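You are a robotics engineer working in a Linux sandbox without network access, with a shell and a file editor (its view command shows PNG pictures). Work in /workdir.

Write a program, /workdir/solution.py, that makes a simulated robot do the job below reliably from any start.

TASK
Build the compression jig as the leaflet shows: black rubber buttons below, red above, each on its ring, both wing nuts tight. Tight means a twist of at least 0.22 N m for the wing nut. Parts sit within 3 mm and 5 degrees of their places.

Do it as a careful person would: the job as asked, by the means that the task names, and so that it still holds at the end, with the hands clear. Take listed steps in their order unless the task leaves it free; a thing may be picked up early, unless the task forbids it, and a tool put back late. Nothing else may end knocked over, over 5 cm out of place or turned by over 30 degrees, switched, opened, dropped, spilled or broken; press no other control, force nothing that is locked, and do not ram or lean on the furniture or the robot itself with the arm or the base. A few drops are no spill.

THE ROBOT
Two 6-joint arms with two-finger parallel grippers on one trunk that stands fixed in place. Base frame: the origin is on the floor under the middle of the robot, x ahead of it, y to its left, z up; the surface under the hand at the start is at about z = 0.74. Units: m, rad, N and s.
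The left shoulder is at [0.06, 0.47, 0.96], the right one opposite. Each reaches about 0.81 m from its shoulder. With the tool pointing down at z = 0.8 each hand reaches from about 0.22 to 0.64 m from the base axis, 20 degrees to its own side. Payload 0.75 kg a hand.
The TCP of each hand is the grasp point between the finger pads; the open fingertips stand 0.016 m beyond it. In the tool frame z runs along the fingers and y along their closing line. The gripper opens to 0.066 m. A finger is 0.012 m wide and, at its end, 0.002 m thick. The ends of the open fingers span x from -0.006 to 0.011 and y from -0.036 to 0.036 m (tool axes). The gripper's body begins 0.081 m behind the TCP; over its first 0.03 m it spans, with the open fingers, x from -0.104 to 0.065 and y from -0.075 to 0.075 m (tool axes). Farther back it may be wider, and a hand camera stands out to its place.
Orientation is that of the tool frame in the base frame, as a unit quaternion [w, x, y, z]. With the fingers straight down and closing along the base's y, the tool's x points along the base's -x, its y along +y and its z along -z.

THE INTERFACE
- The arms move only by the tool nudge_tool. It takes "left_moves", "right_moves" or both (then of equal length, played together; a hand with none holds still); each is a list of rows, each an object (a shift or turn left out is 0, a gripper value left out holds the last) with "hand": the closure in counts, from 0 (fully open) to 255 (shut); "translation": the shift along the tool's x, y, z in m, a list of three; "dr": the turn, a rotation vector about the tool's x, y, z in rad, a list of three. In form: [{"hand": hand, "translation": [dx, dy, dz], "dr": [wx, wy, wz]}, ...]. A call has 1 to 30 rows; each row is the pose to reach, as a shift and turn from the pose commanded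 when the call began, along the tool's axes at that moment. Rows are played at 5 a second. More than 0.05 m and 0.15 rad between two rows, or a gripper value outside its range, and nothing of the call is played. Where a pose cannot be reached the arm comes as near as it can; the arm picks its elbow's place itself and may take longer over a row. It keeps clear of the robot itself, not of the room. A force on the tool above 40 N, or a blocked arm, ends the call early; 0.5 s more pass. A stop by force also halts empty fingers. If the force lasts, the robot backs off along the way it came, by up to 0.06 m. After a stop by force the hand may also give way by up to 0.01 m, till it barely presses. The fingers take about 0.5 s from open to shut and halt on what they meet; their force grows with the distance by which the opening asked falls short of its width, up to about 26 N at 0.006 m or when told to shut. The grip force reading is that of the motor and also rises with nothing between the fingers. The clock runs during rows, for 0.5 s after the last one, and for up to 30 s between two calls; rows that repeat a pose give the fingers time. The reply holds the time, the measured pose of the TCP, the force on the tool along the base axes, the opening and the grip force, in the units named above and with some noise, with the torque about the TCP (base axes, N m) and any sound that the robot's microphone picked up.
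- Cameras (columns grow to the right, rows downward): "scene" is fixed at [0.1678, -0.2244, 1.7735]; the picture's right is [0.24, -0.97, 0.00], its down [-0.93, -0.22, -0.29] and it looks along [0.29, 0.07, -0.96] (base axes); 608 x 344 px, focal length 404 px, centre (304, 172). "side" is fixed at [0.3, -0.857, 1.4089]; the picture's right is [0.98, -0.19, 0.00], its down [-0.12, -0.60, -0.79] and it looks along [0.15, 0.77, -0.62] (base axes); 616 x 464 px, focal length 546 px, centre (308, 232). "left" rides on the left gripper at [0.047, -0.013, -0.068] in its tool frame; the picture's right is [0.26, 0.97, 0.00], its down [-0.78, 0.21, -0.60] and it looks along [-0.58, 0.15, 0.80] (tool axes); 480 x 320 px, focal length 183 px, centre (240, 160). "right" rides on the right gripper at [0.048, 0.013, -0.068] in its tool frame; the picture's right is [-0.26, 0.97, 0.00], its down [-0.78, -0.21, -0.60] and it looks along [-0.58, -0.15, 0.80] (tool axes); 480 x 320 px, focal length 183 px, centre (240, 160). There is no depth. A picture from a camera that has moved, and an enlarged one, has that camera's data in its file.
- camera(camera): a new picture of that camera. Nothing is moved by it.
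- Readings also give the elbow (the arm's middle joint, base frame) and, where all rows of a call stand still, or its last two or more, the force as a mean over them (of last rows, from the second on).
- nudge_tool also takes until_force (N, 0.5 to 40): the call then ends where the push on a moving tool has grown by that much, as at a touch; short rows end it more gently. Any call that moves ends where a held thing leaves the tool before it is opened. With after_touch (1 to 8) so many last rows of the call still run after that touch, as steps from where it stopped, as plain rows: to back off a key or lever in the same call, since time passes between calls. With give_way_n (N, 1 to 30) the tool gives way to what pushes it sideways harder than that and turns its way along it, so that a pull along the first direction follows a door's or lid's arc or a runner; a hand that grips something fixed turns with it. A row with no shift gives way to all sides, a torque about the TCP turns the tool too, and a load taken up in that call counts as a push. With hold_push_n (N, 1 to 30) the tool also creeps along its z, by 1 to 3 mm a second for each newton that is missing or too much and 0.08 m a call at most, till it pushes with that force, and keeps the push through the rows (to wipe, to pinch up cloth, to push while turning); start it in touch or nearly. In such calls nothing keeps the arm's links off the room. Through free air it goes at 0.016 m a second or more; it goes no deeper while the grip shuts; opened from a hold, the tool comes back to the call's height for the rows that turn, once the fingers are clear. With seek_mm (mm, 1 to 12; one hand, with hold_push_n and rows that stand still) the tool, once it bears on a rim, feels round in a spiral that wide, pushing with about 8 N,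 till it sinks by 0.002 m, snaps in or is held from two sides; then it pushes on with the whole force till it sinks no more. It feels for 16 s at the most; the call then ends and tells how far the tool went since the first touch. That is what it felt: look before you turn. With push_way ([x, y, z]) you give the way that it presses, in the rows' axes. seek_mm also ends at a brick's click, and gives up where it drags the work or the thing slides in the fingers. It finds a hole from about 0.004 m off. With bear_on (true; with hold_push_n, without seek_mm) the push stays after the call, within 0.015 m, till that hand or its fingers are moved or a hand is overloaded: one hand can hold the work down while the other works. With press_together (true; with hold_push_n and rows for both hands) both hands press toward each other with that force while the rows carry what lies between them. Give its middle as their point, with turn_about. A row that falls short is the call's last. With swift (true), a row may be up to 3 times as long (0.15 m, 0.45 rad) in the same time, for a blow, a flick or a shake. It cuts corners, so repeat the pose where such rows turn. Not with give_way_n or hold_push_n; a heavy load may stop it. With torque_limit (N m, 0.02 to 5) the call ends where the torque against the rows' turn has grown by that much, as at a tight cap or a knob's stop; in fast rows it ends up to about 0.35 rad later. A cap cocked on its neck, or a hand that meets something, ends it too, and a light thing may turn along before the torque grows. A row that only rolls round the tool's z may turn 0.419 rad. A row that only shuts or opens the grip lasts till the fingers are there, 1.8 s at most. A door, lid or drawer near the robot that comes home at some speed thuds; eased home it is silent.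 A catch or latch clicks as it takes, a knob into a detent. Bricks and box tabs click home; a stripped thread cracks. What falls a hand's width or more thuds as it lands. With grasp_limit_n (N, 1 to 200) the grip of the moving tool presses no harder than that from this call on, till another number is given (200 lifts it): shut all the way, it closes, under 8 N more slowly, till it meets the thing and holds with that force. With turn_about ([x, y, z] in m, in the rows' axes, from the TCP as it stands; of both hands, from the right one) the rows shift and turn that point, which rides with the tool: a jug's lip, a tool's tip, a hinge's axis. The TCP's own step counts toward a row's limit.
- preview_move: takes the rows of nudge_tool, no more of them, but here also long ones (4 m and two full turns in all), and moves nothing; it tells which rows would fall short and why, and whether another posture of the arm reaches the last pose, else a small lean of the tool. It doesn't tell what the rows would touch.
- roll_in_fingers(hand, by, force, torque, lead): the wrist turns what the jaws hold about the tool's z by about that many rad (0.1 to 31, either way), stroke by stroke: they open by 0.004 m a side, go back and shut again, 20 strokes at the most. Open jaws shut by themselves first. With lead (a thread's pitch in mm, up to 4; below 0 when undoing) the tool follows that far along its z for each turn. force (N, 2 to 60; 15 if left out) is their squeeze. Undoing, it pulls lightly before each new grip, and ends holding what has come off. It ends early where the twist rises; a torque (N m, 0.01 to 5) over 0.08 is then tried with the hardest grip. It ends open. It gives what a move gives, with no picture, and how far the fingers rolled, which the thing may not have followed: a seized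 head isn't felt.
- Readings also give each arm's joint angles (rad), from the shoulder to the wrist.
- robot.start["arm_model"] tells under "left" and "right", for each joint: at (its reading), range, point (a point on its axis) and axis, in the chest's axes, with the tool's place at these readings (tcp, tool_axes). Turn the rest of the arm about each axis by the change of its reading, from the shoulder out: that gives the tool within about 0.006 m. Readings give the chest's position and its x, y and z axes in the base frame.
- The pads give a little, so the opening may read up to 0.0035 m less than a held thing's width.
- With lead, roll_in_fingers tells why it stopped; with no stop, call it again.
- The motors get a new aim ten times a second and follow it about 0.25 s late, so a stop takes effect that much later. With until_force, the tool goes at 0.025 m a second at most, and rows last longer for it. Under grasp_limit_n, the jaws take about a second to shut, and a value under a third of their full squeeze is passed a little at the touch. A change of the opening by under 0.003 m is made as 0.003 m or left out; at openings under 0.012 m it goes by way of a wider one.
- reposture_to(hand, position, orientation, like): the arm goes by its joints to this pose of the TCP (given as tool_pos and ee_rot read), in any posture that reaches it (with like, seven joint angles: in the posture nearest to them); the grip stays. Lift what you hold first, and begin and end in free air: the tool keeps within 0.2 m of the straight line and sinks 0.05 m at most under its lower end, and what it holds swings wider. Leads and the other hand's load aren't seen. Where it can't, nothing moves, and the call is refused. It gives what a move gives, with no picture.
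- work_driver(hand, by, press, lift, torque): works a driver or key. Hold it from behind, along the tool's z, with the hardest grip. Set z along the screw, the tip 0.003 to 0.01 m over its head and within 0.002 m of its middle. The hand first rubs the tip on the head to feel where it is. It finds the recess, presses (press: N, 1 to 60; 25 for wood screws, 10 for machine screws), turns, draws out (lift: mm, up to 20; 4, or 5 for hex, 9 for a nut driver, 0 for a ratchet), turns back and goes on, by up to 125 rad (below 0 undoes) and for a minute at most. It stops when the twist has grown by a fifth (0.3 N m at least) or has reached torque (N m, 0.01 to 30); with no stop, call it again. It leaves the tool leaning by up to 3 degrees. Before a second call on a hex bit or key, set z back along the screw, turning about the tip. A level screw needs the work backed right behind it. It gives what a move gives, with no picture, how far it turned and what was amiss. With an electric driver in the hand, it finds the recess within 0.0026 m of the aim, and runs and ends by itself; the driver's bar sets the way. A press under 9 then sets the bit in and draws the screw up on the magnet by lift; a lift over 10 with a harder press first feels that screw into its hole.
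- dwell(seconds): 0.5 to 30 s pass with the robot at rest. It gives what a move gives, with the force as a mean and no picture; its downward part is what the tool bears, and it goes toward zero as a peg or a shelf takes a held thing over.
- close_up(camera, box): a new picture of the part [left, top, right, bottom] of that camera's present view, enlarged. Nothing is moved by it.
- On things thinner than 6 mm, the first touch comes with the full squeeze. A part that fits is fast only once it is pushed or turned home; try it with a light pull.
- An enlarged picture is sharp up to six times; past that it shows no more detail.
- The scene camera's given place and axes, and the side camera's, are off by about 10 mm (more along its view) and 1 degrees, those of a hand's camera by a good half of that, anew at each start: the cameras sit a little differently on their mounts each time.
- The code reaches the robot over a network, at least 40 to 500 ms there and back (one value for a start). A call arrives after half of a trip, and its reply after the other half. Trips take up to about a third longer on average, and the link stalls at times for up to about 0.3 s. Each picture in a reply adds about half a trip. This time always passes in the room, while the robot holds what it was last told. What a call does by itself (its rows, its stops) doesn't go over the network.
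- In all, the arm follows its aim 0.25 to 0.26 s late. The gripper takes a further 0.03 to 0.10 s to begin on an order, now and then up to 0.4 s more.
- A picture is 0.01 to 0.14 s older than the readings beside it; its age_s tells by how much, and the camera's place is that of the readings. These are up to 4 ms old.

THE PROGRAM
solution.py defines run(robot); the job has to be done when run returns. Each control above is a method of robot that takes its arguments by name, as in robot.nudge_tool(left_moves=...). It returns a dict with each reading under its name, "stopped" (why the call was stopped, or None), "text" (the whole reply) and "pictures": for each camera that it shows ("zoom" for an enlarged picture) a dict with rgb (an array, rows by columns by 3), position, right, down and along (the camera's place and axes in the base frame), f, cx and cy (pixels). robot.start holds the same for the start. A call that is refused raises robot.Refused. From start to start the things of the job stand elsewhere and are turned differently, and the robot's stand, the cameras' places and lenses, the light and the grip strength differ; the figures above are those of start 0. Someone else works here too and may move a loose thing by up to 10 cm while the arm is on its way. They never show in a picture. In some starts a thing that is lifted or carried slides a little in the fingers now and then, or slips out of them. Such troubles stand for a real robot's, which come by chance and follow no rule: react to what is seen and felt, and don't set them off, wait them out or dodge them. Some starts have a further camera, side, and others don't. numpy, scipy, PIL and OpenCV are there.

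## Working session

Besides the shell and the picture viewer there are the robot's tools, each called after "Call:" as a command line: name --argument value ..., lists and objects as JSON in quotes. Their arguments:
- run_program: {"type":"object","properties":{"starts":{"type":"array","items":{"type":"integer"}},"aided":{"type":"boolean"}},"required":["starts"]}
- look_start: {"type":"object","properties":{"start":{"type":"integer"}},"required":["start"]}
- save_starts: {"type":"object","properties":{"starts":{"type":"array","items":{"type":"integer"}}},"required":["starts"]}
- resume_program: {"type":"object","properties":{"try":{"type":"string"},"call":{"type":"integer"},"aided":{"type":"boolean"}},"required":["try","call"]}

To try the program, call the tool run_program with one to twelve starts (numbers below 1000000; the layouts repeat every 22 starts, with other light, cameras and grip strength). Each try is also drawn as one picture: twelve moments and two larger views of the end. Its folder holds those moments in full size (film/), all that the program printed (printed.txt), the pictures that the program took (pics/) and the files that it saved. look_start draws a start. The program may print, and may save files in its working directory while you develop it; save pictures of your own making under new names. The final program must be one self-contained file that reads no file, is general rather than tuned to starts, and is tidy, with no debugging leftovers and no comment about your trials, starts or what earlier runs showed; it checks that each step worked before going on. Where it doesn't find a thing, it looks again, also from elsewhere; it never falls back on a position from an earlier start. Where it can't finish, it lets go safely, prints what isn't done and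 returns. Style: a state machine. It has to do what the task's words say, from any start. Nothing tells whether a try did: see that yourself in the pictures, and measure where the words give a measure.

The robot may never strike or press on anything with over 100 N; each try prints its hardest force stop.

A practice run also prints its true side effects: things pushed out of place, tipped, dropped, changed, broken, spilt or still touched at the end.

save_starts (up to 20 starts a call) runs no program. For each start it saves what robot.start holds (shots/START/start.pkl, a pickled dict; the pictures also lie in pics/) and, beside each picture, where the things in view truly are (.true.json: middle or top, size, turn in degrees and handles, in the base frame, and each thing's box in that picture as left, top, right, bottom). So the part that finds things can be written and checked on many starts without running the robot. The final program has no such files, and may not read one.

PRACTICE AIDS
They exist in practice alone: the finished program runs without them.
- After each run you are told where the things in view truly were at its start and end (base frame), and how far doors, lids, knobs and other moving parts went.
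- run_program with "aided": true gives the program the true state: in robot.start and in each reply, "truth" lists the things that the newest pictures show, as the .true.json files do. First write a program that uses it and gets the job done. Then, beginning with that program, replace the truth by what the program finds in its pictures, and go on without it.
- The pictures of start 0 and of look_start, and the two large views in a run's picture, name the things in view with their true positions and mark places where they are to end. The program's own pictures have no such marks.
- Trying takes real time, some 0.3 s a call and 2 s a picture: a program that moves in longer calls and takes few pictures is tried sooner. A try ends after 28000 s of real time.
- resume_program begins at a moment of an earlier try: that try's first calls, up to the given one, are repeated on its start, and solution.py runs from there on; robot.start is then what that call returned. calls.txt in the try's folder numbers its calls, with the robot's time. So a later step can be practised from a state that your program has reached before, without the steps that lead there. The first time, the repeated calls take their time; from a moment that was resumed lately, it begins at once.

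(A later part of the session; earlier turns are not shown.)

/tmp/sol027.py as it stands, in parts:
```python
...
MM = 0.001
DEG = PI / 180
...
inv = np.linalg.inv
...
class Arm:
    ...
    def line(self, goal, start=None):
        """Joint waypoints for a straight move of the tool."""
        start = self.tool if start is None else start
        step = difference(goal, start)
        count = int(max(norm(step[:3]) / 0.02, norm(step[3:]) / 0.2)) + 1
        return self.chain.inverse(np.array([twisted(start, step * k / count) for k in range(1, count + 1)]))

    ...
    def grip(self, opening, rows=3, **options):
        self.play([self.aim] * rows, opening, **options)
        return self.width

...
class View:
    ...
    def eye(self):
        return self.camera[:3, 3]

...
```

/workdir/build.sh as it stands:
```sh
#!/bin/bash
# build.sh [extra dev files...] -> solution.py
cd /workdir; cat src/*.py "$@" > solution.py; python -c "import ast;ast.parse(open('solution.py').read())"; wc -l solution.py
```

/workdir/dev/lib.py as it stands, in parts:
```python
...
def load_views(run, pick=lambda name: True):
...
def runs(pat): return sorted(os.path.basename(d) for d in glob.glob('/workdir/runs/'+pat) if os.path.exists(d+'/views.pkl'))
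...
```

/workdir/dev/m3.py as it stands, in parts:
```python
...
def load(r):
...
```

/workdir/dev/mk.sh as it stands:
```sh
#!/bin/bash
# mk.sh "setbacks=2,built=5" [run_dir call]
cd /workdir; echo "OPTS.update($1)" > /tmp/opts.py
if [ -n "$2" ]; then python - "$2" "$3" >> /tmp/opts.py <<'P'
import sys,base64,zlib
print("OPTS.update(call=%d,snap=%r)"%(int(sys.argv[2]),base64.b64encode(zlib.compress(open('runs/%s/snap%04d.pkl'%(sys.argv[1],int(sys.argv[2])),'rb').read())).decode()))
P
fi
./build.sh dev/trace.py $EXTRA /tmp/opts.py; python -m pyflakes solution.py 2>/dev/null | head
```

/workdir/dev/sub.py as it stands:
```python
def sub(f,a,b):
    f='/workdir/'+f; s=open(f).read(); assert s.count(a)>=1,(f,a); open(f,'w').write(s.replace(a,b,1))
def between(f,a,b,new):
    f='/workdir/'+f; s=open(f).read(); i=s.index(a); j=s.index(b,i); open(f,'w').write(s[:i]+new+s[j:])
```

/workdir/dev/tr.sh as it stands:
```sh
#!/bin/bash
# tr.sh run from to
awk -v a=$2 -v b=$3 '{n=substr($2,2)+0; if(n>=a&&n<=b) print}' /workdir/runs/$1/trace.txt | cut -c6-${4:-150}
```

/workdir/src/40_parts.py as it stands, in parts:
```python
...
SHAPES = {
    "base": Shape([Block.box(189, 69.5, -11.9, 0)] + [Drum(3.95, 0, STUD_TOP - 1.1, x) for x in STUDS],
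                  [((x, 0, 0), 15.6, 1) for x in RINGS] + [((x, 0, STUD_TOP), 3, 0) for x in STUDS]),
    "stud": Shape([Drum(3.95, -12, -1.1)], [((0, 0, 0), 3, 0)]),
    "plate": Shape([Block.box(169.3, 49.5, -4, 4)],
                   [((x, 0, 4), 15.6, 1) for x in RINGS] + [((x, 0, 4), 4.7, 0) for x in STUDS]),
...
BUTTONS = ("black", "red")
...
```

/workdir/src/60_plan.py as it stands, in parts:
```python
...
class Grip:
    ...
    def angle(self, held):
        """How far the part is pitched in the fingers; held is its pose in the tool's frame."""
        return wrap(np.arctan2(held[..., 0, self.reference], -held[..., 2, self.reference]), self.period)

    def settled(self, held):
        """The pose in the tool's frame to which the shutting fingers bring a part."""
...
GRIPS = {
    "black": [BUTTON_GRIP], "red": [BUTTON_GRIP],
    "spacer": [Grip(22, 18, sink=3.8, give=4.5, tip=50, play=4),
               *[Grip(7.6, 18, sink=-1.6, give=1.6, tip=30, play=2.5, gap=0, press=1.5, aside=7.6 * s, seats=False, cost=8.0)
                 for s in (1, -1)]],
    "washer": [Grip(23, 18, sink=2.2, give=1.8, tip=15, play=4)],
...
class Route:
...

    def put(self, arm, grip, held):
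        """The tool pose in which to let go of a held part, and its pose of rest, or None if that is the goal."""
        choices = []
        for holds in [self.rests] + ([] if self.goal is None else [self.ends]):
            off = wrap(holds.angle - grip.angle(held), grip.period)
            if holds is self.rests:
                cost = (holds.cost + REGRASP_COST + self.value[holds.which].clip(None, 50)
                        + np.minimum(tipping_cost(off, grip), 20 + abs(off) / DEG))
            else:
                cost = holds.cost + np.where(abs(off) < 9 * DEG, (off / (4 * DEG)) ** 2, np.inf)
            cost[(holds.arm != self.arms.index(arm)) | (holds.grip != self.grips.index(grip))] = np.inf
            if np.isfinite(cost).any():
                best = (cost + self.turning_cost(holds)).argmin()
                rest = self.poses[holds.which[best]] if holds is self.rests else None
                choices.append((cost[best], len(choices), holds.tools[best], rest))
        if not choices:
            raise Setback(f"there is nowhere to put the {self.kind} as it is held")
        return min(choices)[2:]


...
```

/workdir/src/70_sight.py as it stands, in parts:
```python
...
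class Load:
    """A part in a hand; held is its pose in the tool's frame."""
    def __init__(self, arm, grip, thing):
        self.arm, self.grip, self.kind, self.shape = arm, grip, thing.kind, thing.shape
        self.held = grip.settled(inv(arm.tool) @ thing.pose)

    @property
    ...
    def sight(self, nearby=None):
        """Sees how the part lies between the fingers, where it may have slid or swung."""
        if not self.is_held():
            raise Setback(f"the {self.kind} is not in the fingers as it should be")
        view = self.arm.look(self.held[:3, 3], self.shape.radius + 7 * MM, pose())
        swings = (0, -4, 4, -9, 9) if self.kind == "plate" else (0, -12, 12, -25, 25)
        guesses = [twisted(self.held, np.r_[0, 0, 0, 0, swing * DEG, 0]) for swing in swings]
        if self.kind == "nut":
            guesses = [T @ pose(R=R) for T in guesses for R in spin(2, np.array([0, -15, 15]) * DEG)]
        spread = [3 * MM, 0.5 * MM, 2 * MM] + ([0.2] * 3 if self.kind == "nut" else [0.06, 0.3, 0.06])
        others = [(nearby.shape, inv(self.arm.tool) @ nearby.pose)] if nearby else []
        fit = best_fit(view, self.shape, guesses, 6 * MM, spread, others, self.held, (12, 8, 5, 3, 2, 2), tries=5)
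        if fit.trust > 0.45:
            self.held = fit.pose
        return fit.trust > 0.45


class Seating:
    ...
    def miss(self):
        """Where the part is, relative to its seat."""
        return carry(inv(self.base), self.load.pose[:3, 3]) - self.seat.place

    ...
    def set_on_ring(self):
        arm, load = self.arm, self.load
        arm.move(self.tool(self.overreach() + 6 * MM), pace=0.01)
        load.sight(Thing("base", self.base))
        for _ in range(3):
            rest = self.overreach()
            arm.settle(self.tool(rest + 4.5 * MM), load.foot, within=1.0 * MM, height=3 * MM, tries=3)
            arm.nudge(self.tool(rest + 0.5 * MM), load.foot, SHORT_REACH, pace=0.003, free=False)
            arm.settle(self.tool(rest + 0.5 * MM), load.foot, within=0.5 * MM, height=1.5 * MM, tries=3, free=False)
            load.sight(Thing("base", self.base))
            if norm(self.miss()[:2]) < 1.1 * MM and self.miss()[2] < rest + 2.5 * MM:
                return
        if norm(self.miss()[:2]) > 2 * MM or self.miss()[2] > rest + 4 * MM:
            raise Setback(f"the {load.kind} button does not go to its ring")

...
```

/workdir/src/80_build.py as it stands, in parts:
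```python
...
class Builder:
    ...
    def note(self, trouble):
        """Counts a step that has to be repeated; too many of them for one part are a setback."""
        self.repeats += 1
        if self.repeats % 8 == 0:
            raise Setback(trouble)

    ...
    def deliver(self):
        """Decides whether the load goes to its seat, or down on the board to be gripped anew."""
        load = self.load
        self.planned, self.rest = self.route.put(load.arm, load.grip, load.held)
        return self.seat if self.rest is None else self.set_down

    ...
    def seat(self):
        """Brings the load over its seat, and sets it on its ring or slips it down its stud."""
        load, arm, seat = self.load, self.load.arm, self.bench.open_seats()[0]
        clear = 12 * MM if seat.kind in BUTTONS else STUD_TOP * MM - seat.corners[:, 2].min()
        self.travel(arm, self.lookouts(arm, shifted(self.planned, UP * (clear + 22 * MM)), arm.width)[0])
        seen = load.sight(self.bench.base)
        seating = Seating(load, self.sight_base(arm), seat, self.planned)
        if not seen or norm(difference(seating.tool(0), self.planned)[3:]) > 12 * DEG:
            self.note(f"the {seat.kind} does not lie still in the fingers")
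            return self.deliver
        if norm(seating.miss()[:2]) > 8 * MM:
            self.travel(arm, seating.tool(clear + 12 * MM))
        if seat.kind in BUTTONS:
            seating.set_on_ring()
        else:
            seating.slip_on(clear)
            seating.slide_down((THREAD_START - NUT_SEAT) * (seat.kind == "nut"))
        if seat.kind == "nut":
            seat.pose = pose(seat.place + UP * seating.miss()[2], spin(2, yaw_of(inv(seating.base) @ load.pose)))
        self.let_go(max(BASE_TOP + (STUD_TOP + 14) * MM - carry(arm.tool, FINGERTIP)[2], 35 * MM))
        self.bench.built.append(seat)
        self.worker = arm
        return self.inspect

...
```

View /workdir/pics/m.png

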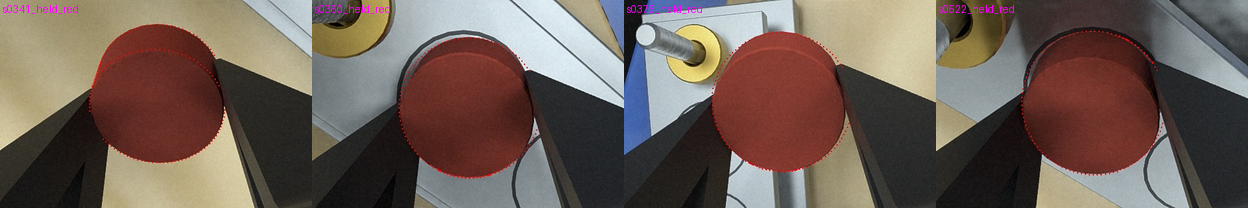

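```bash
cd /workdir && python - <<'P'
import sys; sys.path.insert(0,'dev')
from sub import *
f='src/70_sight.py'
sub(f,'''        swings = (0, -4, 4, -9, 9) if self.kind == "plate" else (0, -12, 12, -25, 25)
''','''        swings = (0,) if self.kind in BUTTONS else (0, -4, 4, -9, 9) if self.kind == "plate" else (0, -12, 12, -25, 25)
''')
sub(f,'''        spread = [3 * MM, 0.5 * MM, 2 * MM] + ([0.2] * 3 if self.kind == "nut" else [0.06, 0.3, 0.06])
''','''        turns = [0.2] * 3 if self.kind == "nut" else [0.02] * 3 if self.kind in BUTTONS else [0.06, 0.3, 0.06]
        spread = [3 * MM, 0.5 * MM, 2 * MM] + turns
''')
sub(f,'self.miss()[2] < rest + 2.5 * MM:','self.miss()[2] < rest + 3.5 * MM:')
sub(f,'self.miss()[2] > rest + 4 * MM:','self.miss()[2] > rest + 5 * MM:')
sub(f,'''        self.held = grip.settled(inv(arm.tool) @ thing.pose)
''','''        self.held, self.doubts = grip.settled(inv(arm.tool) @ thing.pose), 0
''')
f='src/80_build.py'
sub(f,'self.route.put(load.arm, load.grip, load.held)','self.route.put(load.arm, load.grip, load.held, load.doubts < 3)')
sub(f,'''            self.note(f"the {seat.kind} does not lie still in the fingers")
''','''            load.doubts += 1
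''')
f='src/60_plan.py'
sub(f,'def put(self, arm, grip, held):','def put(self, arm, grip, held, seating):')
sub(f,'([] if self.goal is None else [self.ends]):','([self.ends] if seating and self.goal is not None else []):')
P
cat > dev/t_held.py <<'P'
exec(open('/workdir/dev/lib.py').read())
class A: pass
for run in runs(sys.argv[1]):
    prev=None; line=[]; es=[]
    for r in load_views(run,lambda n:n.split('_')[0] in('held','loose') and n.split('_')[1] in sys.argv[2:]):
        if r.name.startswith('loose'): prev=None; loose=r; continue
        l=Load.__new__(Load); l.kind=r.kind; l.shape=SHAPES[r.kind]; l.grip=GRIPS[r.kind][0]; l.held=r.T if prev is None else prev; l.is_held=lambda:True
        l.arm=A(); l.arm.look=lambda *a:r.view; l.arm.tool=np.eye(4); n=None
        if r.others: n=A(); n.shape,n.pose=r.others[0]
        got=[]; bf=best_fit
        def best_fit(*a,**k): got.append(bf(*a,**k)); return got[-1]
        l.sight(n); best_fit=bf; prev=l.held; es.append(got[0].trust)
        if abs(l.grip.angle(l.held)-l.grip.angle(r.T))>5*DEG or got[0].trust<.75: line.append('%s%d:%.0f/%.0f(%.0f)'%(r.kind[0],r.call,l.grip.angle(l.held)/DEG,l.grip.angle(r.T)/DEG,got[0].trust*100))
    print(run[4:],len(es),np.median(es).round(2),' '.join(line))
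P
python dev/t_held.py '027_start1[2467]' red black; dev/tr.sh 027_start16 597 612 150 | grep -v "base base"; awk '$1>=606 && $1<=610' runs/027_start16/full.txt | cut -c1-150
```

```text
start12 33 0.9 b222:9/1(80) b226:8/1(84) b231:8/1(85) r433:0/17(80)
start14 26 0.91 
start16 67 0.91 r344:0/7(91) r348:0/22(96) r353:4/40(93) r360:9/40(95) r373:9/30(93) r376:10/40(92) r379:9/33(93) r382:9/40(93) r385:9/36(95) r388:9/40(93) r391:9/34(90) r405:9/34(87) r408:9/35(93) r411:9/36(94) r414:9/34(93) r417:9/35(93) r420:9/36(94) r423:9/35(94) r426:9/34(94) r440:11/33(92) r443:11/34(92) r446:11/33(91) r449:11/34(91) r452:11/33(91) r455:11/22(90) r458:11/22(90) r461:11/22(91) r469:13/32(80) r475:15/-1(82) r483:21/-23(86) r522:1/26(92)
start17 37 0.93 
#599    loose plate trust0.97 [600.6 137.1 765.7] err[ 0.6 -2.9 -0.3] tilt0/0
#599    take plate left grip 0 lean-30 q [ 0.4  1.2  0.7  0.5  1.2 -1.4]
#602    settled [ 0.7  0.4  0.7 -0.5  0.3  0. ]
#605    settled [ 0.8 -0.3  1.  -0.4  0.3 -0.1]
#607    shut w49.8 miss [ 1.5 -0.5  1. ]
#609    held plate trust0.96 H[ 6.  -0.2  8.3] pitch-31 w49.8 err[ 0.2 -1.7  0.6] tilt1/1
#609 SEAT
#609     lean-30 q [ 1.   0.8  1.4  0.2  0.5 -0.3]
#610   STOP nudge_tool stopped in row 5 (left hand): the force on the tool passed its limit at 40 N (the readings are from after the stop); the c
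#610 !! SETBACK the left arm was stopped: stopped in row 5 (left hand): the force on the tool passed its limit at 40 N (the readings are from aft
#610 RECOVER
#611 SURVEY
606 959.3 l 1 p [599.0, 138.7, 772.9] F [-12.1, 4.6, 0.3] T [-0.31, -0.18, 0.09] w 49.8 q [0.414, 1.166, 0.0, 0.656, 0.492, 1.162, -1.346] 
607 960.2 l 1 p [598.9, 138.8, 772.9] F [-11.1, 4.7, 0.0] T [-0.29, -0.18, 0.06] w 49.8 q [0.414, 1.166, 0.0, 0.656, 0.492, 1.164, -1.346] 
608 962.5 l 8 p [597.3, 139.9, 798.4] F [21.6, -9.9, -9.7] T [0.11, 0.0, 0.05] w 49.8 q [0.414, 1.121, 0.0, 0.66, 0.48, 1.206, -1.311] 
610 964.5 l 16 p [567.4, 115.9, 796.6] F [-19.5, 10.5, -2.3] T [0.05, -0.07, 0.08] w 49.8 q [0.483, 1.031, 0.0, 0.831, 0.447, 1.11, -1.189] stopped in
```

```bash
cd /workdir && sed -n '/sight_nut\|sight_seated/p' dev/mock.py | cut -c1-200; grep -q sight_stack dev/mock.py || sed -i 's/^Builder.sight_nut *=/Builder.sight_stack=lambda s,arm,base,seat: base\nBuilder.sight_nut=/' dev/mock.py; grep -n "sight_stack\|tz" dev/mock.py | cut -c1-220; ./build.sh; timeout 280 python dev/mock.py 2 18 2>&1 | tail -5; dev/mk.sh "setbacks=10,watch=0"
```

```text
11:            r.update({h+'_tool_pos':T[:3,3],h+'_ee_rot':[w,x,y,z],h+'_joint angles':np.insert(q,2,0),h+'_grip_width':s.w[h],h+'_wrist_torque':[0,0,getattr(s,'tz',0.)],h+'_wrist_force':[0,0,0]})
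19:        s.tz=0.
21:            s.seat.pose[2,3]-=abs(rot_log(S[:3,:3])[2])*.0002; s.tz=.15+.4*(s.seat.corners[:,2].min()<.0452)
2286 solution.py
not done: tighten a nut, tighten a nut
2 14s cpu, 1566s sim, 758 calls re:L0+0 ~ bl:R0+0 ~ nu:L3-5 ~84(5) DRAG sp:R0-25 sp:L0+0 bl:R0+0 bl:R0+20 bl:R0-10 pl:L0-10 sp:L0-30 sp:R1-40 ~ sp:R0+0 re:R0+0 re:R0+0 re:L0-5 pl:L0-30 wa:R0+0 wa:R0+0 nu:L3+25 ~25(45) nu:R0+0 nu:R3+35 ~22(44) nu:R0+0 SCREW
not done: tighten a nut, tighten a nut
18 13s cpu, 1547s sim, 766 calls DRAG DRAG DRAG DRAG DRAG sp:L0-25 sp:L0+0 bl:R0+0 bl:R0-10 bl:R0-25 ~ bl:R0-5 pl:L0+15 sp:L0-25 sp:L0+30 re:R0+0 re:R0+0 re:R0+0 pl:L0+15 wa:R0+0 wa:R0-5 nu:R2+30 ~23(47) nu:R0+0 nu:R2-10 ~89(5) nu:R2+25 ~24(47) nu:L0+0 SCREW
2460 solution.py
```

```bash
cd /workdir && sed -n '17,60p' dev/mock.py | cut -c1-190
```

```text
        s.cmd[h]=s.cmd[h]@S; s.q[h]=c.inverse(s.cmd[h]); s.t+=.2*len(rows)+.8
        w=.066*(1-rows[-1]['hand']/255); s.w[h]=w if w>.001 else s.width
        s.tz=0.
        if hasattr(s,'seat') and w<.001 and abs(rot_log(S[:3,:3])[2])>.01:
            s.seat.pose[2,3]-=abs(rot_log(S[:3,:3])[2])*.0002; s.tz=.15+.4*(s.seat.corners[:,2].min()<.0452)
        return s.reply()
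    def reposture_to(s,hand,position,orientation,like):
        w,x,y,z=orientation; s.cmd[hand]=pose(position,Rotation.from_quat([x,y,z,w]).as_matrix()); s.q[hand]=Chain(hand).inverse(s.cmd[hand]); return s.reply()
    def close_up(s,camera,box): return dict(pictures=dict(zoom=PIC))
    def camera(s,camera): return dict(pictures={camera:PIC})
    def dwell(s,seconds): return s.reply()
PIC=dict(rgb=np.zeros((320,480,3),np.uint8),f=183.,cx=240,cy=160)
def _fit(s,sights,start,*a,**k): s.pose,s.support,s.count,s.information=start,1.,99,np.eye(6)*1e7
Fit.__init__=_fit; View.search=lambda *a,**k:[]; Slack.learn=lambda *a:None; Slack.lag=lambda *a:np.zeros(6)
Builder.sight_loose=lambda *a:None; Bench.survey=lambda *a:None
log=[]
def hook(name,f):
    g=getattr(Builder,name)
    def h(b,*a,**k): f(b,*a,**k); return g(b,*a,**k)
    h.__name__=name; setattr(Builder,name,h)
hook('take',lambda b,arm,grip,tool,t,*a:(setattr(b.robot,'width',grip.width-.001),log.append('%s:%s%d%+d'%(t.kind[:2],arm.side[0].upper(),GRIPS[t.kind].index(grip),round(np.arcsin(tool[2,0])
hook('drag',lambda b:(setattr(b.robot,'width',.008),log.append('DRAG')))
hook('screw',lambda b:(setattr(b.robot,'width',.0152),setattr(b.robot,'seat',b.slack_nuts()[0]),log.append('SCREW')))
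hook('set_down',lambda b:log.append('~'+('%.0f(%.0f)'%(lean_of(b.planned@b.load.held)/DEG,lean_of(b.planned)/DEG) if b.load.kind=='nut' else '')))
def _rec(b):
    if b.setbacks>3: raise KeyboardInterrupt
hook('recover',_rec)
for spec in sys.argv[1:]:
    log.clear(); t0=time.time()
    if spec.isdigit():
        b=Builder.__new__(Builder); old=load_snap(runs('*')[-1],9999); b.__dict__.update(old.__dict__); b.bench=pickle.load(open(f'/workdir/dev/bench{spec}.pkl','rb')); b.bench.seats=leaflet
        for t in b.bench.loose+[b.bench.base]: t.shape=SHAPES[t.kind]
        for a in b.arms: a.offsets=np.zeros(6); a.read=a.chain.inverse(pose([.3,-.3*a.chain.sign,.95],DOWN))
    else: run,call=spec.split(':'); b=load_snap(run,int(call))
    fresh=Builder.__new__(Builder); m=Mock(b); m.start=m.reply(); Builder.__init__(fresh,m)
    for a,o in zip(fresh.arms,b.arms): a.offsets=o.offsets; a.aim_known=True
    if os.environ.get('NUT'): b.bench.built=b.bench.seats[:-2]; b.bench.loose=[t for t in b.bench.loose if t.kind=='nut']
    fresh.bench=b.bench; fresh.calibrated=True; m.b=fresh
    try: fresh.run()
    except KeyboardInterrupt: print('GAVE UP')
    print(spec,'%.0fs cpu, %.0fs sim, %d calls'%(time.time()-t0,m.t,m.calls),' '.join(log),flush=True)
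```

```bash
cd /workdir && sed -i 's/s.tz=.15+.4\*/s.tz=.15+.6*/' dev/mock.py && timeout 200 python dev/mock.py 1 2>&1 | tail -3 | cut -c1-400; tail -3 solution.py | cut -c1-100
```

```text
not done: tighten a nut, tighten a nut
1 11s cpu, 1470s sim, 731 calls bl:R0+0 ~ DRAG sp:R0-30 sp:L0+0 bl:R0+0 bl:R0+0 bl:R0+25 pl:L0-10 sp:L0-35 sp:L0-35 re:R0+0 re:R0+0 re:R0+0 pl:L0-30 wa:R0+0 wa:R0+0 nu:R3+30 ~17(44) nu:R0+0 nu:R3+25 ~23(44) nu:R0+0 SCREW
    except Exception: say(traceback.format_exc())
    say('END cpu %.0f' % (time.process_time() - t0)); pickle.dump(VIEWS, open('views.pkl', 'wb')); p
OPTS.update(setbacks=10,watch=0)
```

Call:
run_program --starts '[24,37,40,41,22,23,26,27,30,32]' --aided true

```text
start 24: the program ran to its end; ended at 1026 s after 573 calls; force stops 0; side effects: none; picture: runs/028_start24/film.png
truly, at the start (base frame, m): compression jig base middle [0.536, -0.12, 0.79], turned 87.0 degrees; brass spacer middle [0.666, -0.115, 0.745], turned -5.0 degrees; brass spacer middle [0.373, 0.206, 0.757], turned 5.0 degrees; black rubber button middle [0.423, -0.064, 0.758], turned -176.0 degrees; black rubber button middle [0.665, -0.419, 0.753], turned 6.0 degrees; black rubber button middle [0.617, -0.449, 0.753], turned -88.0 degrees; pressure plate middle [0.515, 0.14, 0.766], turned -90.0 degrees; brass spacer middle [0.413, 0.226, 0.757], turned 21.0 degrees; brass spacer middle [0.391, 0.114, 0.757], turned -131.0 degrees; red rubber button middle [0.398, -0.196, 0.758], turned 115.0 degrees; red rubber button middle [0.415, 0.024, 0.758], turned 77.0 degrees; red rubber button middle [0.36, -0.096, 0.758], turned -107.0 degrees; pressure plate middle [0.6, 0.14, 0.766], turned -90.0 degrees; thick washer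 middle [0.58, -0.25, 0.762], turned -90.0 degrees; thick washer middle [0.58, -0.31, 0.762], turned -90.0 degrees; wing nut middle [0.608, -0.355, 0.76], turned -76.0 degrees
truly, at the end (base frame, m): compression jig base middle [0.413, -0.064, 0.79], turned 127.0 degrees; brass spacer middle [0.666, -0.115, 0.745], turned -5.0 degrees; brass spacer middle [0.455, -0.12, 0.789], turned 7.0 degrees; black rubber button middle [0.434, -0.093, 0.77], turned -176.0 degrees; black rubber button middle [0.393, -0.035, 0.77], turned -20.0 degrees; black rubber button middle [0.413, -0.064, 0.77], turned 119.0 degrees; pressure plate middle [0.413, -0.065, 0.78], turned -53.0 degrees; brass spacer middle [0.371, -0.008, 0.769], turned 7.0 degrees; brass spacer middle [0.456, -0.12, 0.769], turned -157.0 degrees; red rubber button middle [0.398, -0.196, 0.758], turned 115.0 degrees; red rubber button middle [0.459, 0.232, 0.758], turned 77.0 degrees; red rubber button middle [0.36, -0.096, 0.758], turned -107.0 degrees; pressure plate middle [0.6, 0.14, 0.766], turned -90.0 degrees; thick washer middle [0.58, -0.25, 0.762], turned -90.0 degrees; thick washer middle [0.58, -0.31, 0.762], turned -90.0 degrees; wing nut middle [0.608, -0.353, 0.76], turned -76.0 degrees
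setback in fetch: no way is found to pick up the spacer
setback in fetch: no way is found to pick up the spacer
setback in fetch: no way is found to pick up the spacer
setback in fetch: the spacer is not where it was
setback in fetch: the spacer is not where it was
setback in fetch: the spacer is not where it was
setback in fetch: the spacer is not where it was
setback in fetch: no way is found to pick up the spacer
setback in fetch: the spacer is not where it was
setback in fetch: no way is found to pick up the spacer
setback in fetch: the spacer is not where it was

start 37: the program ran to its end; ended at 1153 s after 690 calls; force stops 0; side effects: none; picture: runs/028_start37/film.png
truly, at the start (base frame, m): compression jig base middle [0.531, -0.178, 0.79], turned -177.0 degrees; brass spacer middle [0.52, -0.076, 0.757], turned -56.0 degrees; brass spacer middle [0.354, 0.125, 0.757], turned -149.0 degrees; black rubber button middle [0.461, -0.046, 0.758], turned 77.0 degrees; black rubber button middle [0.369, -0.424, 0.758], turned 78.0 degrees; black rubber button middle [0.342, -0.364, 0.758], turned 23.0 degrees; pressure plate middle [0.515, 0.14, 0.766], turned -90.0 degrees; brass spacer middle [0.387, 0.226, 0.757], turned 127.0 degrees; brass spacer middle [0.445, 0.12, 0.757], turned -97.0 degrees; red rubber button middle [0.445, -0.106, 0.758], turned -26.0 degrees; red rubber button middle [0.343, -0.298, 0.758], turned 24.0 degrees; red rubber button middle [0.662, -0.323, 0.754], turned -17.0 degrees; pressure plate middle [0.6, 0.14, 0.766], turned -90.0 degrees; thick washer middle [0.58, -0.25, 0.762], turned -90.0 degrees; thick washer middle [0.58, -0.31, 0.762], turned -90.0 degrees; wing nut middle [0.48, -0.38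, 0.76], turned -145.0 degrees
truly, at the end (base frame, m): compression jig base middle [0.373, -0.062, 0.79], turned 149.0 degrees; brass spacer middle [0.432, -0.098, 0.769], turned -57.0 degrees; brass spacer middle [0.313, -0.025, 0.789], turned -148.0 degrees; black rubber button middle [0.404, -0.08, 0.77], turned 17.0 degrees; black rubber button middle [0.372, -0.063, 0.77], turned 78.0 degrees; black rubber button middle [0.342, -0.043, 0.77], turned 22.0 degrees; pressure plate middle [0.373, -0.062, 0.78], turned -32.0 degrees; brass spacer middle [0.313, -0.026, 0.769], turned 128.0 degrees; brass spacer middle [0.432, -0.098, 0.789], turned -114.0 degrees; red rubber button middle [0.373, -0.061, 0.79], turned -72.0 degrees; red rubber button middle [0.343, -0.043, 0.79], turned 24.0 degrees; red rubber button middle [0.403, -0.08, 0.79], turned 122.0 degrees; pressure plate middle [0.373, -0.061, 0.801], turned -31.0 degrees; thick washer middle [0.313, -0.024, 0.807], turned -53.0 degrees; thick washer middle [0.433, -0.098, 0.807], turned -52.0 degrees; wing nut middle [0.313, -0.025, 0.826], turned -115.0 degrees
setback in fetch: the spacer is not where it was
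setback in seat: the right arm was stopped: stopped in row 5 (right hand): the held thing left the tool; the commanded pose is now the measured one
setback in fetch: no way is found to pick up the washer
setback in fetch: no way is found to pick up the nut
setback in fetch: no way is found to pick up the nut
setback in fetch: no way is found to pick up the nut
setback in fetch: the fingers have missed the nut
setback in fetch: the fingers have missed the nut
setback in fetch: no way is found to pick up the nut
setback in fetch: no way is found to pick up the nut
setback in fetch: the nut is not where it was

start 40: the program ran to its end; ended at 788 s after 426 calls; force stops 0; side effects: none; picture: runs/028_start40/film.png
truly, at the start (base frame, m): compression jig base middle [0.354, -0.116, 0.79], turned -106.0 degrees; brass spacer middle [0.545, 0.318, 0.751], turned 59.0 degrees; brass spacer middle [0.462, 0.295, 0.757], turned 168.0 degrees; black rubber button middle [0.48, -0.029, 0.758], turned 93.0 degrees; black rubber button middle [0.465, -0.263, 0.758], turned 99.0 degrees; black rubber button middle [0.663, -0.219, 0.753], turned -9.0 degrees; pressure plate middle [0.515, 0.19, 0.766], turned -90.0 degrees; brass spacer middle [0.411, 0.179, 0.757], turned -133.0 degrees; brass spacer middle [0.361, 0.197, 0.757], turned -39.0 degrees; red rubber button middle [0.509, -0.168, 0.758], turned -116.0 degrees; red rubber button middle [0.608, -0.374, 0.758], turned 66.0 degrees; red rubber button middle [0.53, -0.29, 0.758], turned 0.0 degrees; pressure plate middle [0.6, 0.19, 0.766], turned -90.0 degrees; thick washer middle [0.58, -0.2, 0.762], turned -90.0 degrees; thick washer middle [0.58, -0.26, 0.762], turned -90.0 degrees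; wing nut middle [0.533, -0.369, 0.76], turned 155.0 degrees
truly, at the end (base frame, m): compression jig base middle [0.382, -0.072, 0.79], turned -80.0 degrees; brass spacer middle [0.551, 0.32, 0.75], turned 150.0 degrees; brass spacer middle [0.393, -0.14, 0.789], turned 6.0 degrees; black rubber button middle [0.382, -0.072, 0.77], turned 108.0 degrees; black rubber button middle [0.389, -0.107, 0.77], turned -171.0 degrees; black rubber button middle [0.376, -0.036, 0.77], turned 81.0 degrees; pressure plate middle [0.382, -0.071, 0.78], turned 100.0 degrees; brass spacer middle [0.394, -0.141, 0.769], turned 95.0 degrees; brass spacer middle [0.37, -0.003, 0.769], turned -38.0 degrees; red rubber button middle [0.509, -0.168, 0.758], turned -116.0 degrees; red rubber button middle [0.608, -0.374, 0.758], turned 66.0 degrees; red rubber button middle [0.53, -0.29, 0.758], turned 0.0 degrees; pressure plate middle [0.6, 0.19, 0.766], turned -90.0 degrees; thick washer middle [0.58, -0.2, 0.762], turned -90.0 degrees; thick washer middle [0.58, -0.26, 0.762], turned -90.0 degrees; wing nut middle [0.531, -0.368, 0.76], turned 156.0 degrees
setback in fetch: the left arm was stopped: stopped in row 7 (left hand): the held thing left the tool; the commanded pose is now the measured one
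setback in fetch: the spacer is not where it was
setback in fetch: the spacer is not where it was
setback in fetch: the spacer is not where it was
setback in fetch: the spacer is not where it was
setback in fetch: the spacer is not where it was
setback in fetch: the spacer is not where it was
setback in fetch: no way is found to pick up the spacer
setback in fetch: the spacer is not where it was
setback in fetch: the spacer is not where it was
setback in fetch: the spacer is not where it was

start 41: the program ran to its end; ended at 1104 s after 645 calls; force stops 0; side effects: none; picture: runs/028_start41/film.png
truly, at the start (base frame, m): compression jig base middle [0.495, -0.1, 0.79], turned -1.0 degrees; brass spacer middle [0.324, -0.061, 0.757], turned 99.0 degrees; brass spacer middle [0.358, 0.056, 0.757], turned -118.0 degrees; black rubber button middle [0.351, -0.297, 0.758], turned -128.0 degrees; black rubber button middle [0.589, -0.487, 0.758], turned -40.0 degrees; black rubber button middle [0.429, -0.481, 0.758], turned -12.0 degrees; pressure plate middle [0.465, 0.09, 0.766], turned -90.0 degrees; brass spacer middle [0.336, 0.176, 0.757], turned -74.0 degrees; brass spacer middle [0.307, 0.046, 0.757], turned 48.0 degrees; red rubber button middle [0.347, -0.14, 0.758], turned -133.0 degrees; red rubber button middle [0.611, -0.409, 0.754], turned 142.0 degrees; red rubber button middle [0.342, -0.353, 0.758], turned 164.0 degrees; pressure plate middle [0.55, 0.09, 0.766], turned -90.0 degrees; thick washer middle [0.53, -0.3, 0.762], turned -90.0 degrees; thick washer middle [0.53, -0.36, 0.762], turned -90.0 degrees; wing nut middle [0.597, -0.193, 0.76], turned 173.0 degrees
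truly, at the end (base frame, m): compression jig base middle [0.382, -0.033, 0.79], turned -14.0 degrees; brass spacer middle [0.45, -0.05, 0.769], turned 131.0 degrees; brass spacer middle [0.45, -0.049, 0.789], turned -103.0 degrees; black rubber button middle [0.348, -0.024, 0.77], turned -142.0 degrees; black rubber button middle [0.417, -0.041, 0.77], turned -56.0 degrees; black rubber button middle [0.382, -0.031, 0.77], turned -11.0 degrees; pressure plate middle [0.383, -0.033, 0.78], turned -14.0 degrees; brass spacer middle [0.315, -0.016, 0.789], turned -74.0 degrees; brass spacer middle [0.314, -0.016, 0.769], turned 48.0 degrees; red rubber button middle [0.347, -0.023, 0.791], turned -119.0 degrees; red rubber button middle [0.417, -0.041, 0.79], turned 166.0 degrees; red rubber button middle [0.382, -0.033, 0.79], turned 164.0 degrees; pressure plate middle [0.383, -0.033, 0.801], turned -14.0 degrees; thick washer middle [0.451, -0.049, 0.807], turned -53.0 degrees; thick washer middle [0.314, -0.016, 0.807], turned -37.0 degrees; wing nut middle [0.602, -0.188, 0.756], turned -146.0 degrees
setback in fetch: the red is not where it was
setback in fetch: the right arm was stopped: stopped in row 6 (right hand): the held thing left the tool; the commanded pose is now the measured one
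setback in fetch: the fingers have missed the nut
setback in fetch: no way is found to pick up the nut
setback in fetch: no way is found to pick up the nut
setback in fetch: the fingers have missed the nut
setback in fetch: the nut is not where it was
setback in fetch: no way is found to pick up the nut
setback in fetch: the nut is not where it was
setback in fetch: no way is found to pick up the nut
setback in fetch: no way is found to pick up the nut

start 22: the program ran to its end; ended at 1315 s after 752 calls; force stops 0; side effects: none; picture: runs/028_start22/film.png
truly, at the start (base frame, m): compression jig base middle [0.527, -0.017, 0.79], turned 7.0 degrees; brass spacer middle [0.393, 0.028, 0.757], turned -55.0 degrees; brass spacer middle [0.378, 0.099, 0.757], turned 107.0 degrees; black rubber button middle [0.375, -0.142, 0.758], turned 115.0 degrees; black rubber button middle [0.471, -0.302, 0.758], turned 59.0 degrees; black rubber button middle [0.655, -0.447, 0.754], turned 48.0 degrees; pressure plate middle [0.515, 0.14, 0.766], turned -90.0 degrees; brass spacer middle [0.378, 0.174, 0.757], turned -151.0 degrees; brass spacer middle [0.448, 0.183, 0.757], turned -54.0 degrees; red rubber button middle [0.396, -0.089, 0.758], turned 52.0 degrees; red rubber button middle [0.548, -0.435, 0.758], turned -60.0 degrees; red rubber button middle [0.498, -0.456, 0.754], turned -180.0 degrees; pressure plate middle [0.6, 0.14, 0.766], turned -90.0 degrees; thick washer middle [0.58, -0.25, 0.762], turned -90.0 degrees; thick washer middle [0.58, -0.31, 0.762], turned -90.0 degrees; wing nut middle [0.633, -0.271, 0.76], turned -115.0 degrees
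truly, at the end (base frame, m): compression jig base middle [0.375, -0.046, 0.79], turned 12.0 degrees; brass spacer middle [0.307, -0.061, 0.769], turned -36.0 degrees; brass spacer middle [0.307, -0.061, 0.789], turned 110.0 degrees; black rubber button middle [0.376, -0.045, 0.77], turned 118.0 degrees; black rubber button middle [0.339, -0.054, 0.77], turned 77.0 degrees; black rubber button middle [0.412, -0.038, 0.77], turned 164.0 degrees; pressure plate middle [0.376, -0.046, 0.78], turned -168.0 degrees; brass spacer middle [0.444, -0.032, 0.789], turned -156.0 degrees; brass spacer middle [0.443, -0.032, 0.769], turned -66.0 degrees; red rubber button middle [0.375, -0.045, 0.791], turned 53.0 degrees; red rubber button middle [0.34, -0.053, 0.791], turned -13.0 degrees; red rubber button middle [0.41, -0.038, 0.791], turned -73.0 degrees; pressure plate middle [0.376, -0.047, 0.801], turned 12.0 degrees; thick washer middle [0.444, -0.032, 0.807], turned -80.0 degrees; thick washer middle [0.307, -0.06, 0.807], turned -36.0 degrees; wing nut middle [0.444, -0.032, 0.824], turned -16.0 degrees
setback in screw: the hub of the nut is not between the fingers
CRASH

start 23: the program ran to its end; ended at 1555 s after 811 calls; force stops 0; side effects: none; picture: runs/028_start23/film.png
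truly, at the start (base frame, m): compression jig base middle [0.515, -0.09, 0.79], turned -90.0 degrees; brass spacer middle [0.601, 0.024, 0.757], turned 104.0 degrees; brass spacer middle [0.429, 0.096, 0.757], turned -104.0 degrees; black rubber button middle [0.445, -0.137, 0.758], turned 55.0 degrees; black rubber button middle [0.365, -0.215, 0.758], turned -131.0 degrees; black rubber button middle [0.428, -0.447, 0.754], turned -48.0 degrees; pressure plate middle [0.515, 0.14, 0.766], turned -90.0 degrees; brass spacer middle [0.412, 0.159, 0.757], turned -52.0 degrees; brass spacer middle [0.398, 0.225, 0.757], turned 171.0 degrees; red rubber button middle [0.477, -0.234, 0.758], turned 25.0 degrees; red rubber button middle [0.345, -0.353, 0.758], turned 97.0 degrees; red rubber button middle [0.625, -0.383, 0.758], turned -93.0 degrees; pressure plate middle [0.6, 0.14, 0.766], turned -90.0 degrees; thick washer middle [0.58, -0.25, 0.762], turned -90.0 degrees; thick washer middle [0.58, -0.31, 0.762], turned -90.0 degrees; wing nut middle [0.624, -0.23, 0.76], turned -80.0 degrees
truly, at the end (base frame, m): compression jig base middle [0.415, -0.053, 0.79], turned -55.0 degrees; brass spacer middle [0.375, 0.005, 0.789], turned 95.0 degrees; brass spacer middle [0.455, -0.111, 0.769], turned -112.0 degrees; black rubber button middle [0.415, -0.054, 0.77], turned 56.0 degrees; black rubber button middle [0.436, -0.082, 0.77], turned -56.0 degrees; black rubber button middle [0.395, -0.024, 0.77], turned 137.0 degrees; pressure plate middle [0.416, -0.052, 0.78], turned -55.0 degrees; brass spacer middle [0.456, -0.11, 0.789], turned 38.0 degrees; brass spacer middle [0.375, 0.005, 0.769], turned 154.0 degrees; red rubber button middle [0.416, -0.052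, 0.791], turned 9.0 degrees; red rubber button middle [0.396, -0.022, 0.791], turned 82.0 degrees; red rubber button middle [0.436, -0.081, 0.791], turned -92.0 degrees; pressure plate middle [0.416, -0.052, 0.801], turned -55.0 degrees; thick washer middle [0.376, 0.005, 0.807], turned -76.0 degrees; thick washer middle [0.455, -0.11, 0.807], turned -67.0 degrees; wing nut middle [0.375, 0.005, 0.819], turned -124.0 degrees
setback in fetch: the red is not where it was
setback in seat: the left arm cannot reach its goal
CRASH

start 26: the program ran to its end; ended at 1268 s after 746 calls; force stops 0; side effects: none; picture: runs/028_start26/film.png
truly, at the start (base frame, m): compression jig base middle [0.558, -0.015, 0.79], turned -174.0 degrees; brass spacer middle [0.364, 0.124, 0.757], turned -93.0 degrees; brass spacer middle [0.397, 0.24, 0.757], turned -95.0 degrees; black rubber button middle [0.429, 0.035, 0.758], turned -85.0 degrees; black rubber button middle [0.475, -0.339, 0.758], turned 12.0 degrees; black rubber button middle [0.634, -0.196, 0.758], turned -130.0 degrees; pressure plate middle [0.515, 0.24, 0.766], turned -90.0 degrees; brass spacer middle [0.45, 0.211, 0.757], turned 71.0 degrees; brass spacer middle [0.451, 0.346, 0.757], turned -24.0 degrees; red rubber button middle [0.392, -0.125, 0.758], turned 24.0 degrees; red rubber button middle [0.359, -0.066, 0.758], turned -179.0 degrees; red rubber button middle [0.552, -0.302, 0.758], turned -90.0 degrees; pressure plate middle [0.6, 0.24, 0.766], turned -90.0 degrees; thick washer middle [0.58, -0.15, 0.762], turned -90.0 degrees; thick washer middle [0.58, -0.21, 0.762], turned -90.0 degrees; wing nut middle [0.534, -0.172, 0.76], turned -44.0 degrees
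truly, at the end (base frame, m): compression jig base middle [0.365, -0.049, 0.79], turned 174.0 degrees; brass spacer middle [0.296, -0.042, 0.789], turned -98.0 degrees; brass spacer middle [0.434, -0.057, 0.769], turned -128.0 degrees; black rubber button middle [0.33, -0.045, 0.77], turned -57.0 degrees; black rubber button middle [0.364, -0.049, 0.77], turned 41.0 degrees; black rubber button middle [0.4, -0.053, 0.77], turned -132.0 degrees; pressure plate middle [0.365, -0.05, 0.801], turned 174.0 degrees; brass spacer middle [0.435, -0.057, 0.789], turned 50.0 degrees; brass spacer middle [0.296, -0.042, 0.769], turned -55.0 degrees; red rubber button middle [0.365, -0.048, 0.791], turned 22.0 degrees; red rubber button middle [0.329, -0.044, 0.791], turned 179.0 degrees; red rubber button middle [0.4, -0.053, 0.791], turned -92.0 degrees; pressure plate middle [0.366, -0.049, 0.78], turned -6.0 degrees; thick washer middle [0.434, -0.057, 0.807], turned -83.0 degrees; thick washer middle [0.295, -0.041, 0.807], turned -62.0 degrees; wing nut middle [0.296, -0.041, 0.826], turned 113.0 degrees
setback in fetch: the spacer is not where it was
CRASH

start 27: the program ran to its end; ended at 1142 s after 736 calls; force stops 0; side effects: none; picture: runs/028_start27/film.png
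truly, at the start (base frame, m): compression jig base middle [0.453, -0.033, 0.79], turned 1.0 degrees; brass spacer middle [0.343, 0.097, 0.757], turned -71.0 degrees; brass spacer middle [0.432, 0.251, 0.757], turned -111.0 degrees; black rubber button middle [0.479, -0.179, 0.758], turned -113.0 degrees; black rubber button middle [0.624, -0.068, 0.758], turned -144.0 degrees; black rubber button middle [0.356, -0.243, 0.758], turned -164.0 degrees; pressure plate middle [0.515, 0.14, 0.766], turned -90.0 degrees; brass spacer middle [0.436, 0.108, 0.757], turned -23.0 degrees; brass spacer middle [0.391, 0.243, 0.757], turned 17.0 degrees; red rubber button middle [0.382, -0.17, 0.758], turned -105.0 degrees; red rubber button middle [0.548, -0.449, 0.753], turned -72.0 degrees; red rubber button middle [0.368, -0.376, 0.758], turned 100.0 degrees; pressure plate middle [0.6, 0.14, 0.766], turned -90.0 degrees; thick washer middle [0.58, -0.25, 0.762], turned -90.0 degrees; thick washer middle [0.58, -0.31, 0.762], turned -90.0 degrees; wing nut middle [0.515, -0.114, 0.76], turned 82.0 degrees
truly, at the end (base frame, m): compression jig base middle [0.376, -0.05, 0.79], turned 3.0 degrees; brass spacer middle [0.446, -0.047, 0.769], turned -71.0 degrees; brass spacer middle [0.306, -0.053, 0.769], turned -128.0 degrees; black rubber button middle [0.376, -0.05, 0.77], turned -114.0 degrees; black rubber button middle [0.412, -0.049, 0.77], turned -159.0 degrees; black rubber button middle [0.34, -0.052, 0.77], turned 136.0 degrees; pressure plate middle [0.376, -0.051, 0.78], turned -177.0 degrees; brass spacer middle [0.307, -0.053, 0.789], turned -24.0 degrees; brass spacer middle [0.446, -0.046, 0.789], turned 9.0 degrees; red rubber button middle [0.376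, -0.05, 0.791], turned -105.0 degrees; red rubber button middle [0.412, -0.048, 0.791], turned 43.0 degrees; red rubber button middle [0.341, -0.052, 0.791], turned 144.0 degrees; pressure plate middle [0.377, -0.051, 0.801], turned 3.0 degrees; thick washer middle [0.447, -0.047, 0.807], turned -100.0 degrees; thick washer middle [0.307, -0.053, 0.807], turned -52.0 degrees; wing nut middle [0.306, -0.053, 0.82], turned -7.0 degrees
setback in fetch: the fingers have missed the nut
CRASH

start 30: the program ran to its end; ended at 1176 s after 795 calls; force stops 0; side effects: none; picture: runs/028_start30/film.png
truly, at the start (base frame, m): compression jig base middle [0.36, -0.242, 0.79], turned 100.0 degrees; brass spacer middle [0.357, 0.076, 0.757], turned 52.0 degrees; brass spacer middle [0.388, 0.243, 0.757], turned -10.0 degrees; black rubber button middle [0.446, -0.221, 0.758], turned -139.0 degrees; black rubber button middle [0.662, -0.159, 0.754], turned 13.0 degrees; black rubber button middle [0.445, -0.448, 0.754], turned 172.0 degrees; pressure plate middle [0.515, 0.14, 0.766], turned -90.0 degrees; brass spacer middle [0.444, 0.239, 0.757], turned 42.0 degrees; brass spacer middle [0.353, 0.151, 0.757], turned 8.0 degrees; red rubber button middle [0.394, -0.085, 0.758], turned -34.0 degrees; red rubber button middle [0.409, -0.376, 0.758], turned 36.0 degrees; red rubber button middle [0.539, -0.087, 0.758], turned 93.0 degrees; pressure plate middle [0.6, 0.14, 0.766], turned -90.0 degrees; thick washer middle [0.58, -0.25, 0.762], turned -90.0 degrees; thick washer middle [0.58, -0.31, 0.762], turned -90.0 degrees; wing nut middle [0.568, -0.147, 0.76], turned 127.0 degrees
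truly, at the end (base frame, m): compression jig base middle [0.377, -0.071, 0.79], turned 86.0 degrees; brass spacer middle [0.372, -0.141, 0.769], turned 51.0 degrees; brass spacer middle [0.383, -0.001, 0.789], turned -24.0 degrees; black rubber button middle [0.374, -0.107, 0.77], turned -78.0 degrees; black rubber button middle [0.38, -0.036, 0.77], turned -94.0 degrees; black rubber button middle [0.377, -0.072, 0.77], turned -42.0 degrees; pressure plate middle [0.378, -0.071, 0.78], turned -94.0 degrees; brass spacer middle [0.382, -0.001, 0.769], turned 26.0 degrees; brass spacer middle [0.372, -0.141, 0.789], turned -127.0 degrees; red rubber button middle [0.377, -0.071, 0.791], turned -19.0 degrees; red rubber button middle [0.374, -0.107, 0.791], turned 126.0 degrees; red rubber button middle [0.38, -0.035, 0.791], turned 108.0 degrees; pressure plate middle [0.377, -0.07, 0.801], turned -94.0 degrees; thick washer middle [0.383, -0.001, 0.807], turned -52.0 degrees; thick washer middle [0.373, -0.14, 0.807], turned -68.0 degrees; wing nut middle [0.382, -0.001, 0.826], turned -166.0 degrees
setback in fetch: the fingers do not get down to the spacer
CRASH

start 32: the program ran to its end; ended at 1591 s after 902 calls; force stops 0; side effects: none; picture: runs/028_start32/film.png
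truly, at the start (base frame, m): compression jig base middle [0.542, -0.051, 0.79], turned -15.0 degrees; brass spacer middle [0.49, 0.254, 0.757], turned -16.0 degrees; brass spacer middle [0.359, 0.116, 0.757], turned 118.0 degrees; black rubber button middle [0.393, -0.143, 0.758], turned -107.0 degrees; black rubber button middle [0.642, -0.21, 0.758], turned 5.0 degrees; black rubber button middle [0.457, -0.434, 0.758], turned -113.0 degrees; pressure plate middle [0.515, 0.14, 0.766], turned -90.0 degrees; brass spacer middle [0.408, 0.175, 0.757], turned -66.0 degrees; brass spacer middle [0.373, 0.22, 0.757], turned -44.0 degrees; red rubber button middle [0.454, -0.249, 0.758], turned -126.0 degrees; red rubber button middle [0.669, -0.321, 0.755], turned 87.0 degrees; red rubber button middle [0.343, -0.171, 0.758], turned 11.0 degrees; pressure plate middle [0.6, 0.14, 0.766], turned -90.0 degrees; thick washer middle [0.58, -0.25, 0.762], turned -90.0 degrees; thick washer middle [0.58, -0.31, 0.762], turned -90.0 degrees; wing nut middle [0.368, -0.236, 0.76], turned -101.0 degrees
truly, at the end (base frame, m): compression jig base middle [0.382, -0.058, 0.79], turned -8.0 degrees; brass spacer middle [0.451, -0.067, 0.789], turned -31.0 degrees; brass spacer middle [0.452, -0.068, 0.769], turned 119.0 degrees; black rubber button middle [0.383, -0.058, 0.77], turned -104.0 degrees; black rubber button middle [0.347, -0.054, 0.77], turned -20.0 degrees; black rubber button middle [0.418, -0.063, 0.77], turned -94.0 degrees; pressure plate middle [0.383, -0.058, 0.78], turned -8.0 degrees; brass spacer middle [0.313, -0.048, 0.789], turned -63.0 degrees; brass spacer middle [0.313, -0.048, 0.769], turned -70.0 degrees; red rubber button middle [0.418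, -0.064, 0.791], turned -92.0 degrees; red rubber button middle [0.347, -0.053, 0.791], turned -3.0 degrees; red rubber button middle [0.383, -0.058, 0.791], turned 15.0 degrees; pressure plate middle [0.383, -0.058, 0.801], turned -7.0 degrees; thick washer middle [0.313, -0.049, 0.807], turned 12.0 degrees; thick washer middle [0.451, -0.068, 0.807], turned -80.0 degrees; wing nut middle [0.313, -0.049, 0.819], turned 172.0 degrees
setback in fetch: the fingers do not get down to the washer
CRASH
```

```bash
cd /workdir; for s in 22 23 26 27 30 32; do grep -A14 Traceback runs/028_start$s/trace.txt | tail -7 | head -5 | cut -c1-170 | tail -3; done | sort | uniq -c; grep -A22 Traceback runs/028_start26/trace.txt | cut -c1-150 | tail -14; grep -n "FRAME\|def pose" src/10_geometry.py | head -2
```

```text
      6 
      6                   ~~~~~~~^~~~~~~
      6 TypeError: can't multiply sequence by non-int of type 'numpy.bool'
  File "solution.py", line 2454, in run
    G['builder'] = b; b.run()
                      ~~~~~^^
  File "solution.py", line 1797, in run
    state = state()
  File "solution.py", line 2330, in g
    out = f(*a, **k)
  File "solution.py", line 2210, in screw
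    self.tight += [seat] * tight
                  ~~~~~~~^~~~~~~
TypeError: can't multiply sequence by non-int of type 'numpy.bool'

1268 #746    FINAL bra[69,0,25] bra[-69,1,5] bla[35,0,6] bla[1,0,6] bla[-35,0,6] pre[0,1,37] bra[-70,1,25] bra[69,0,5] red[0,-1,27] red[36,-1,27] red[
1268 #746 END cpu 42
42:def pose(place=(0, 0, 0), R=np.eye(3)):
```

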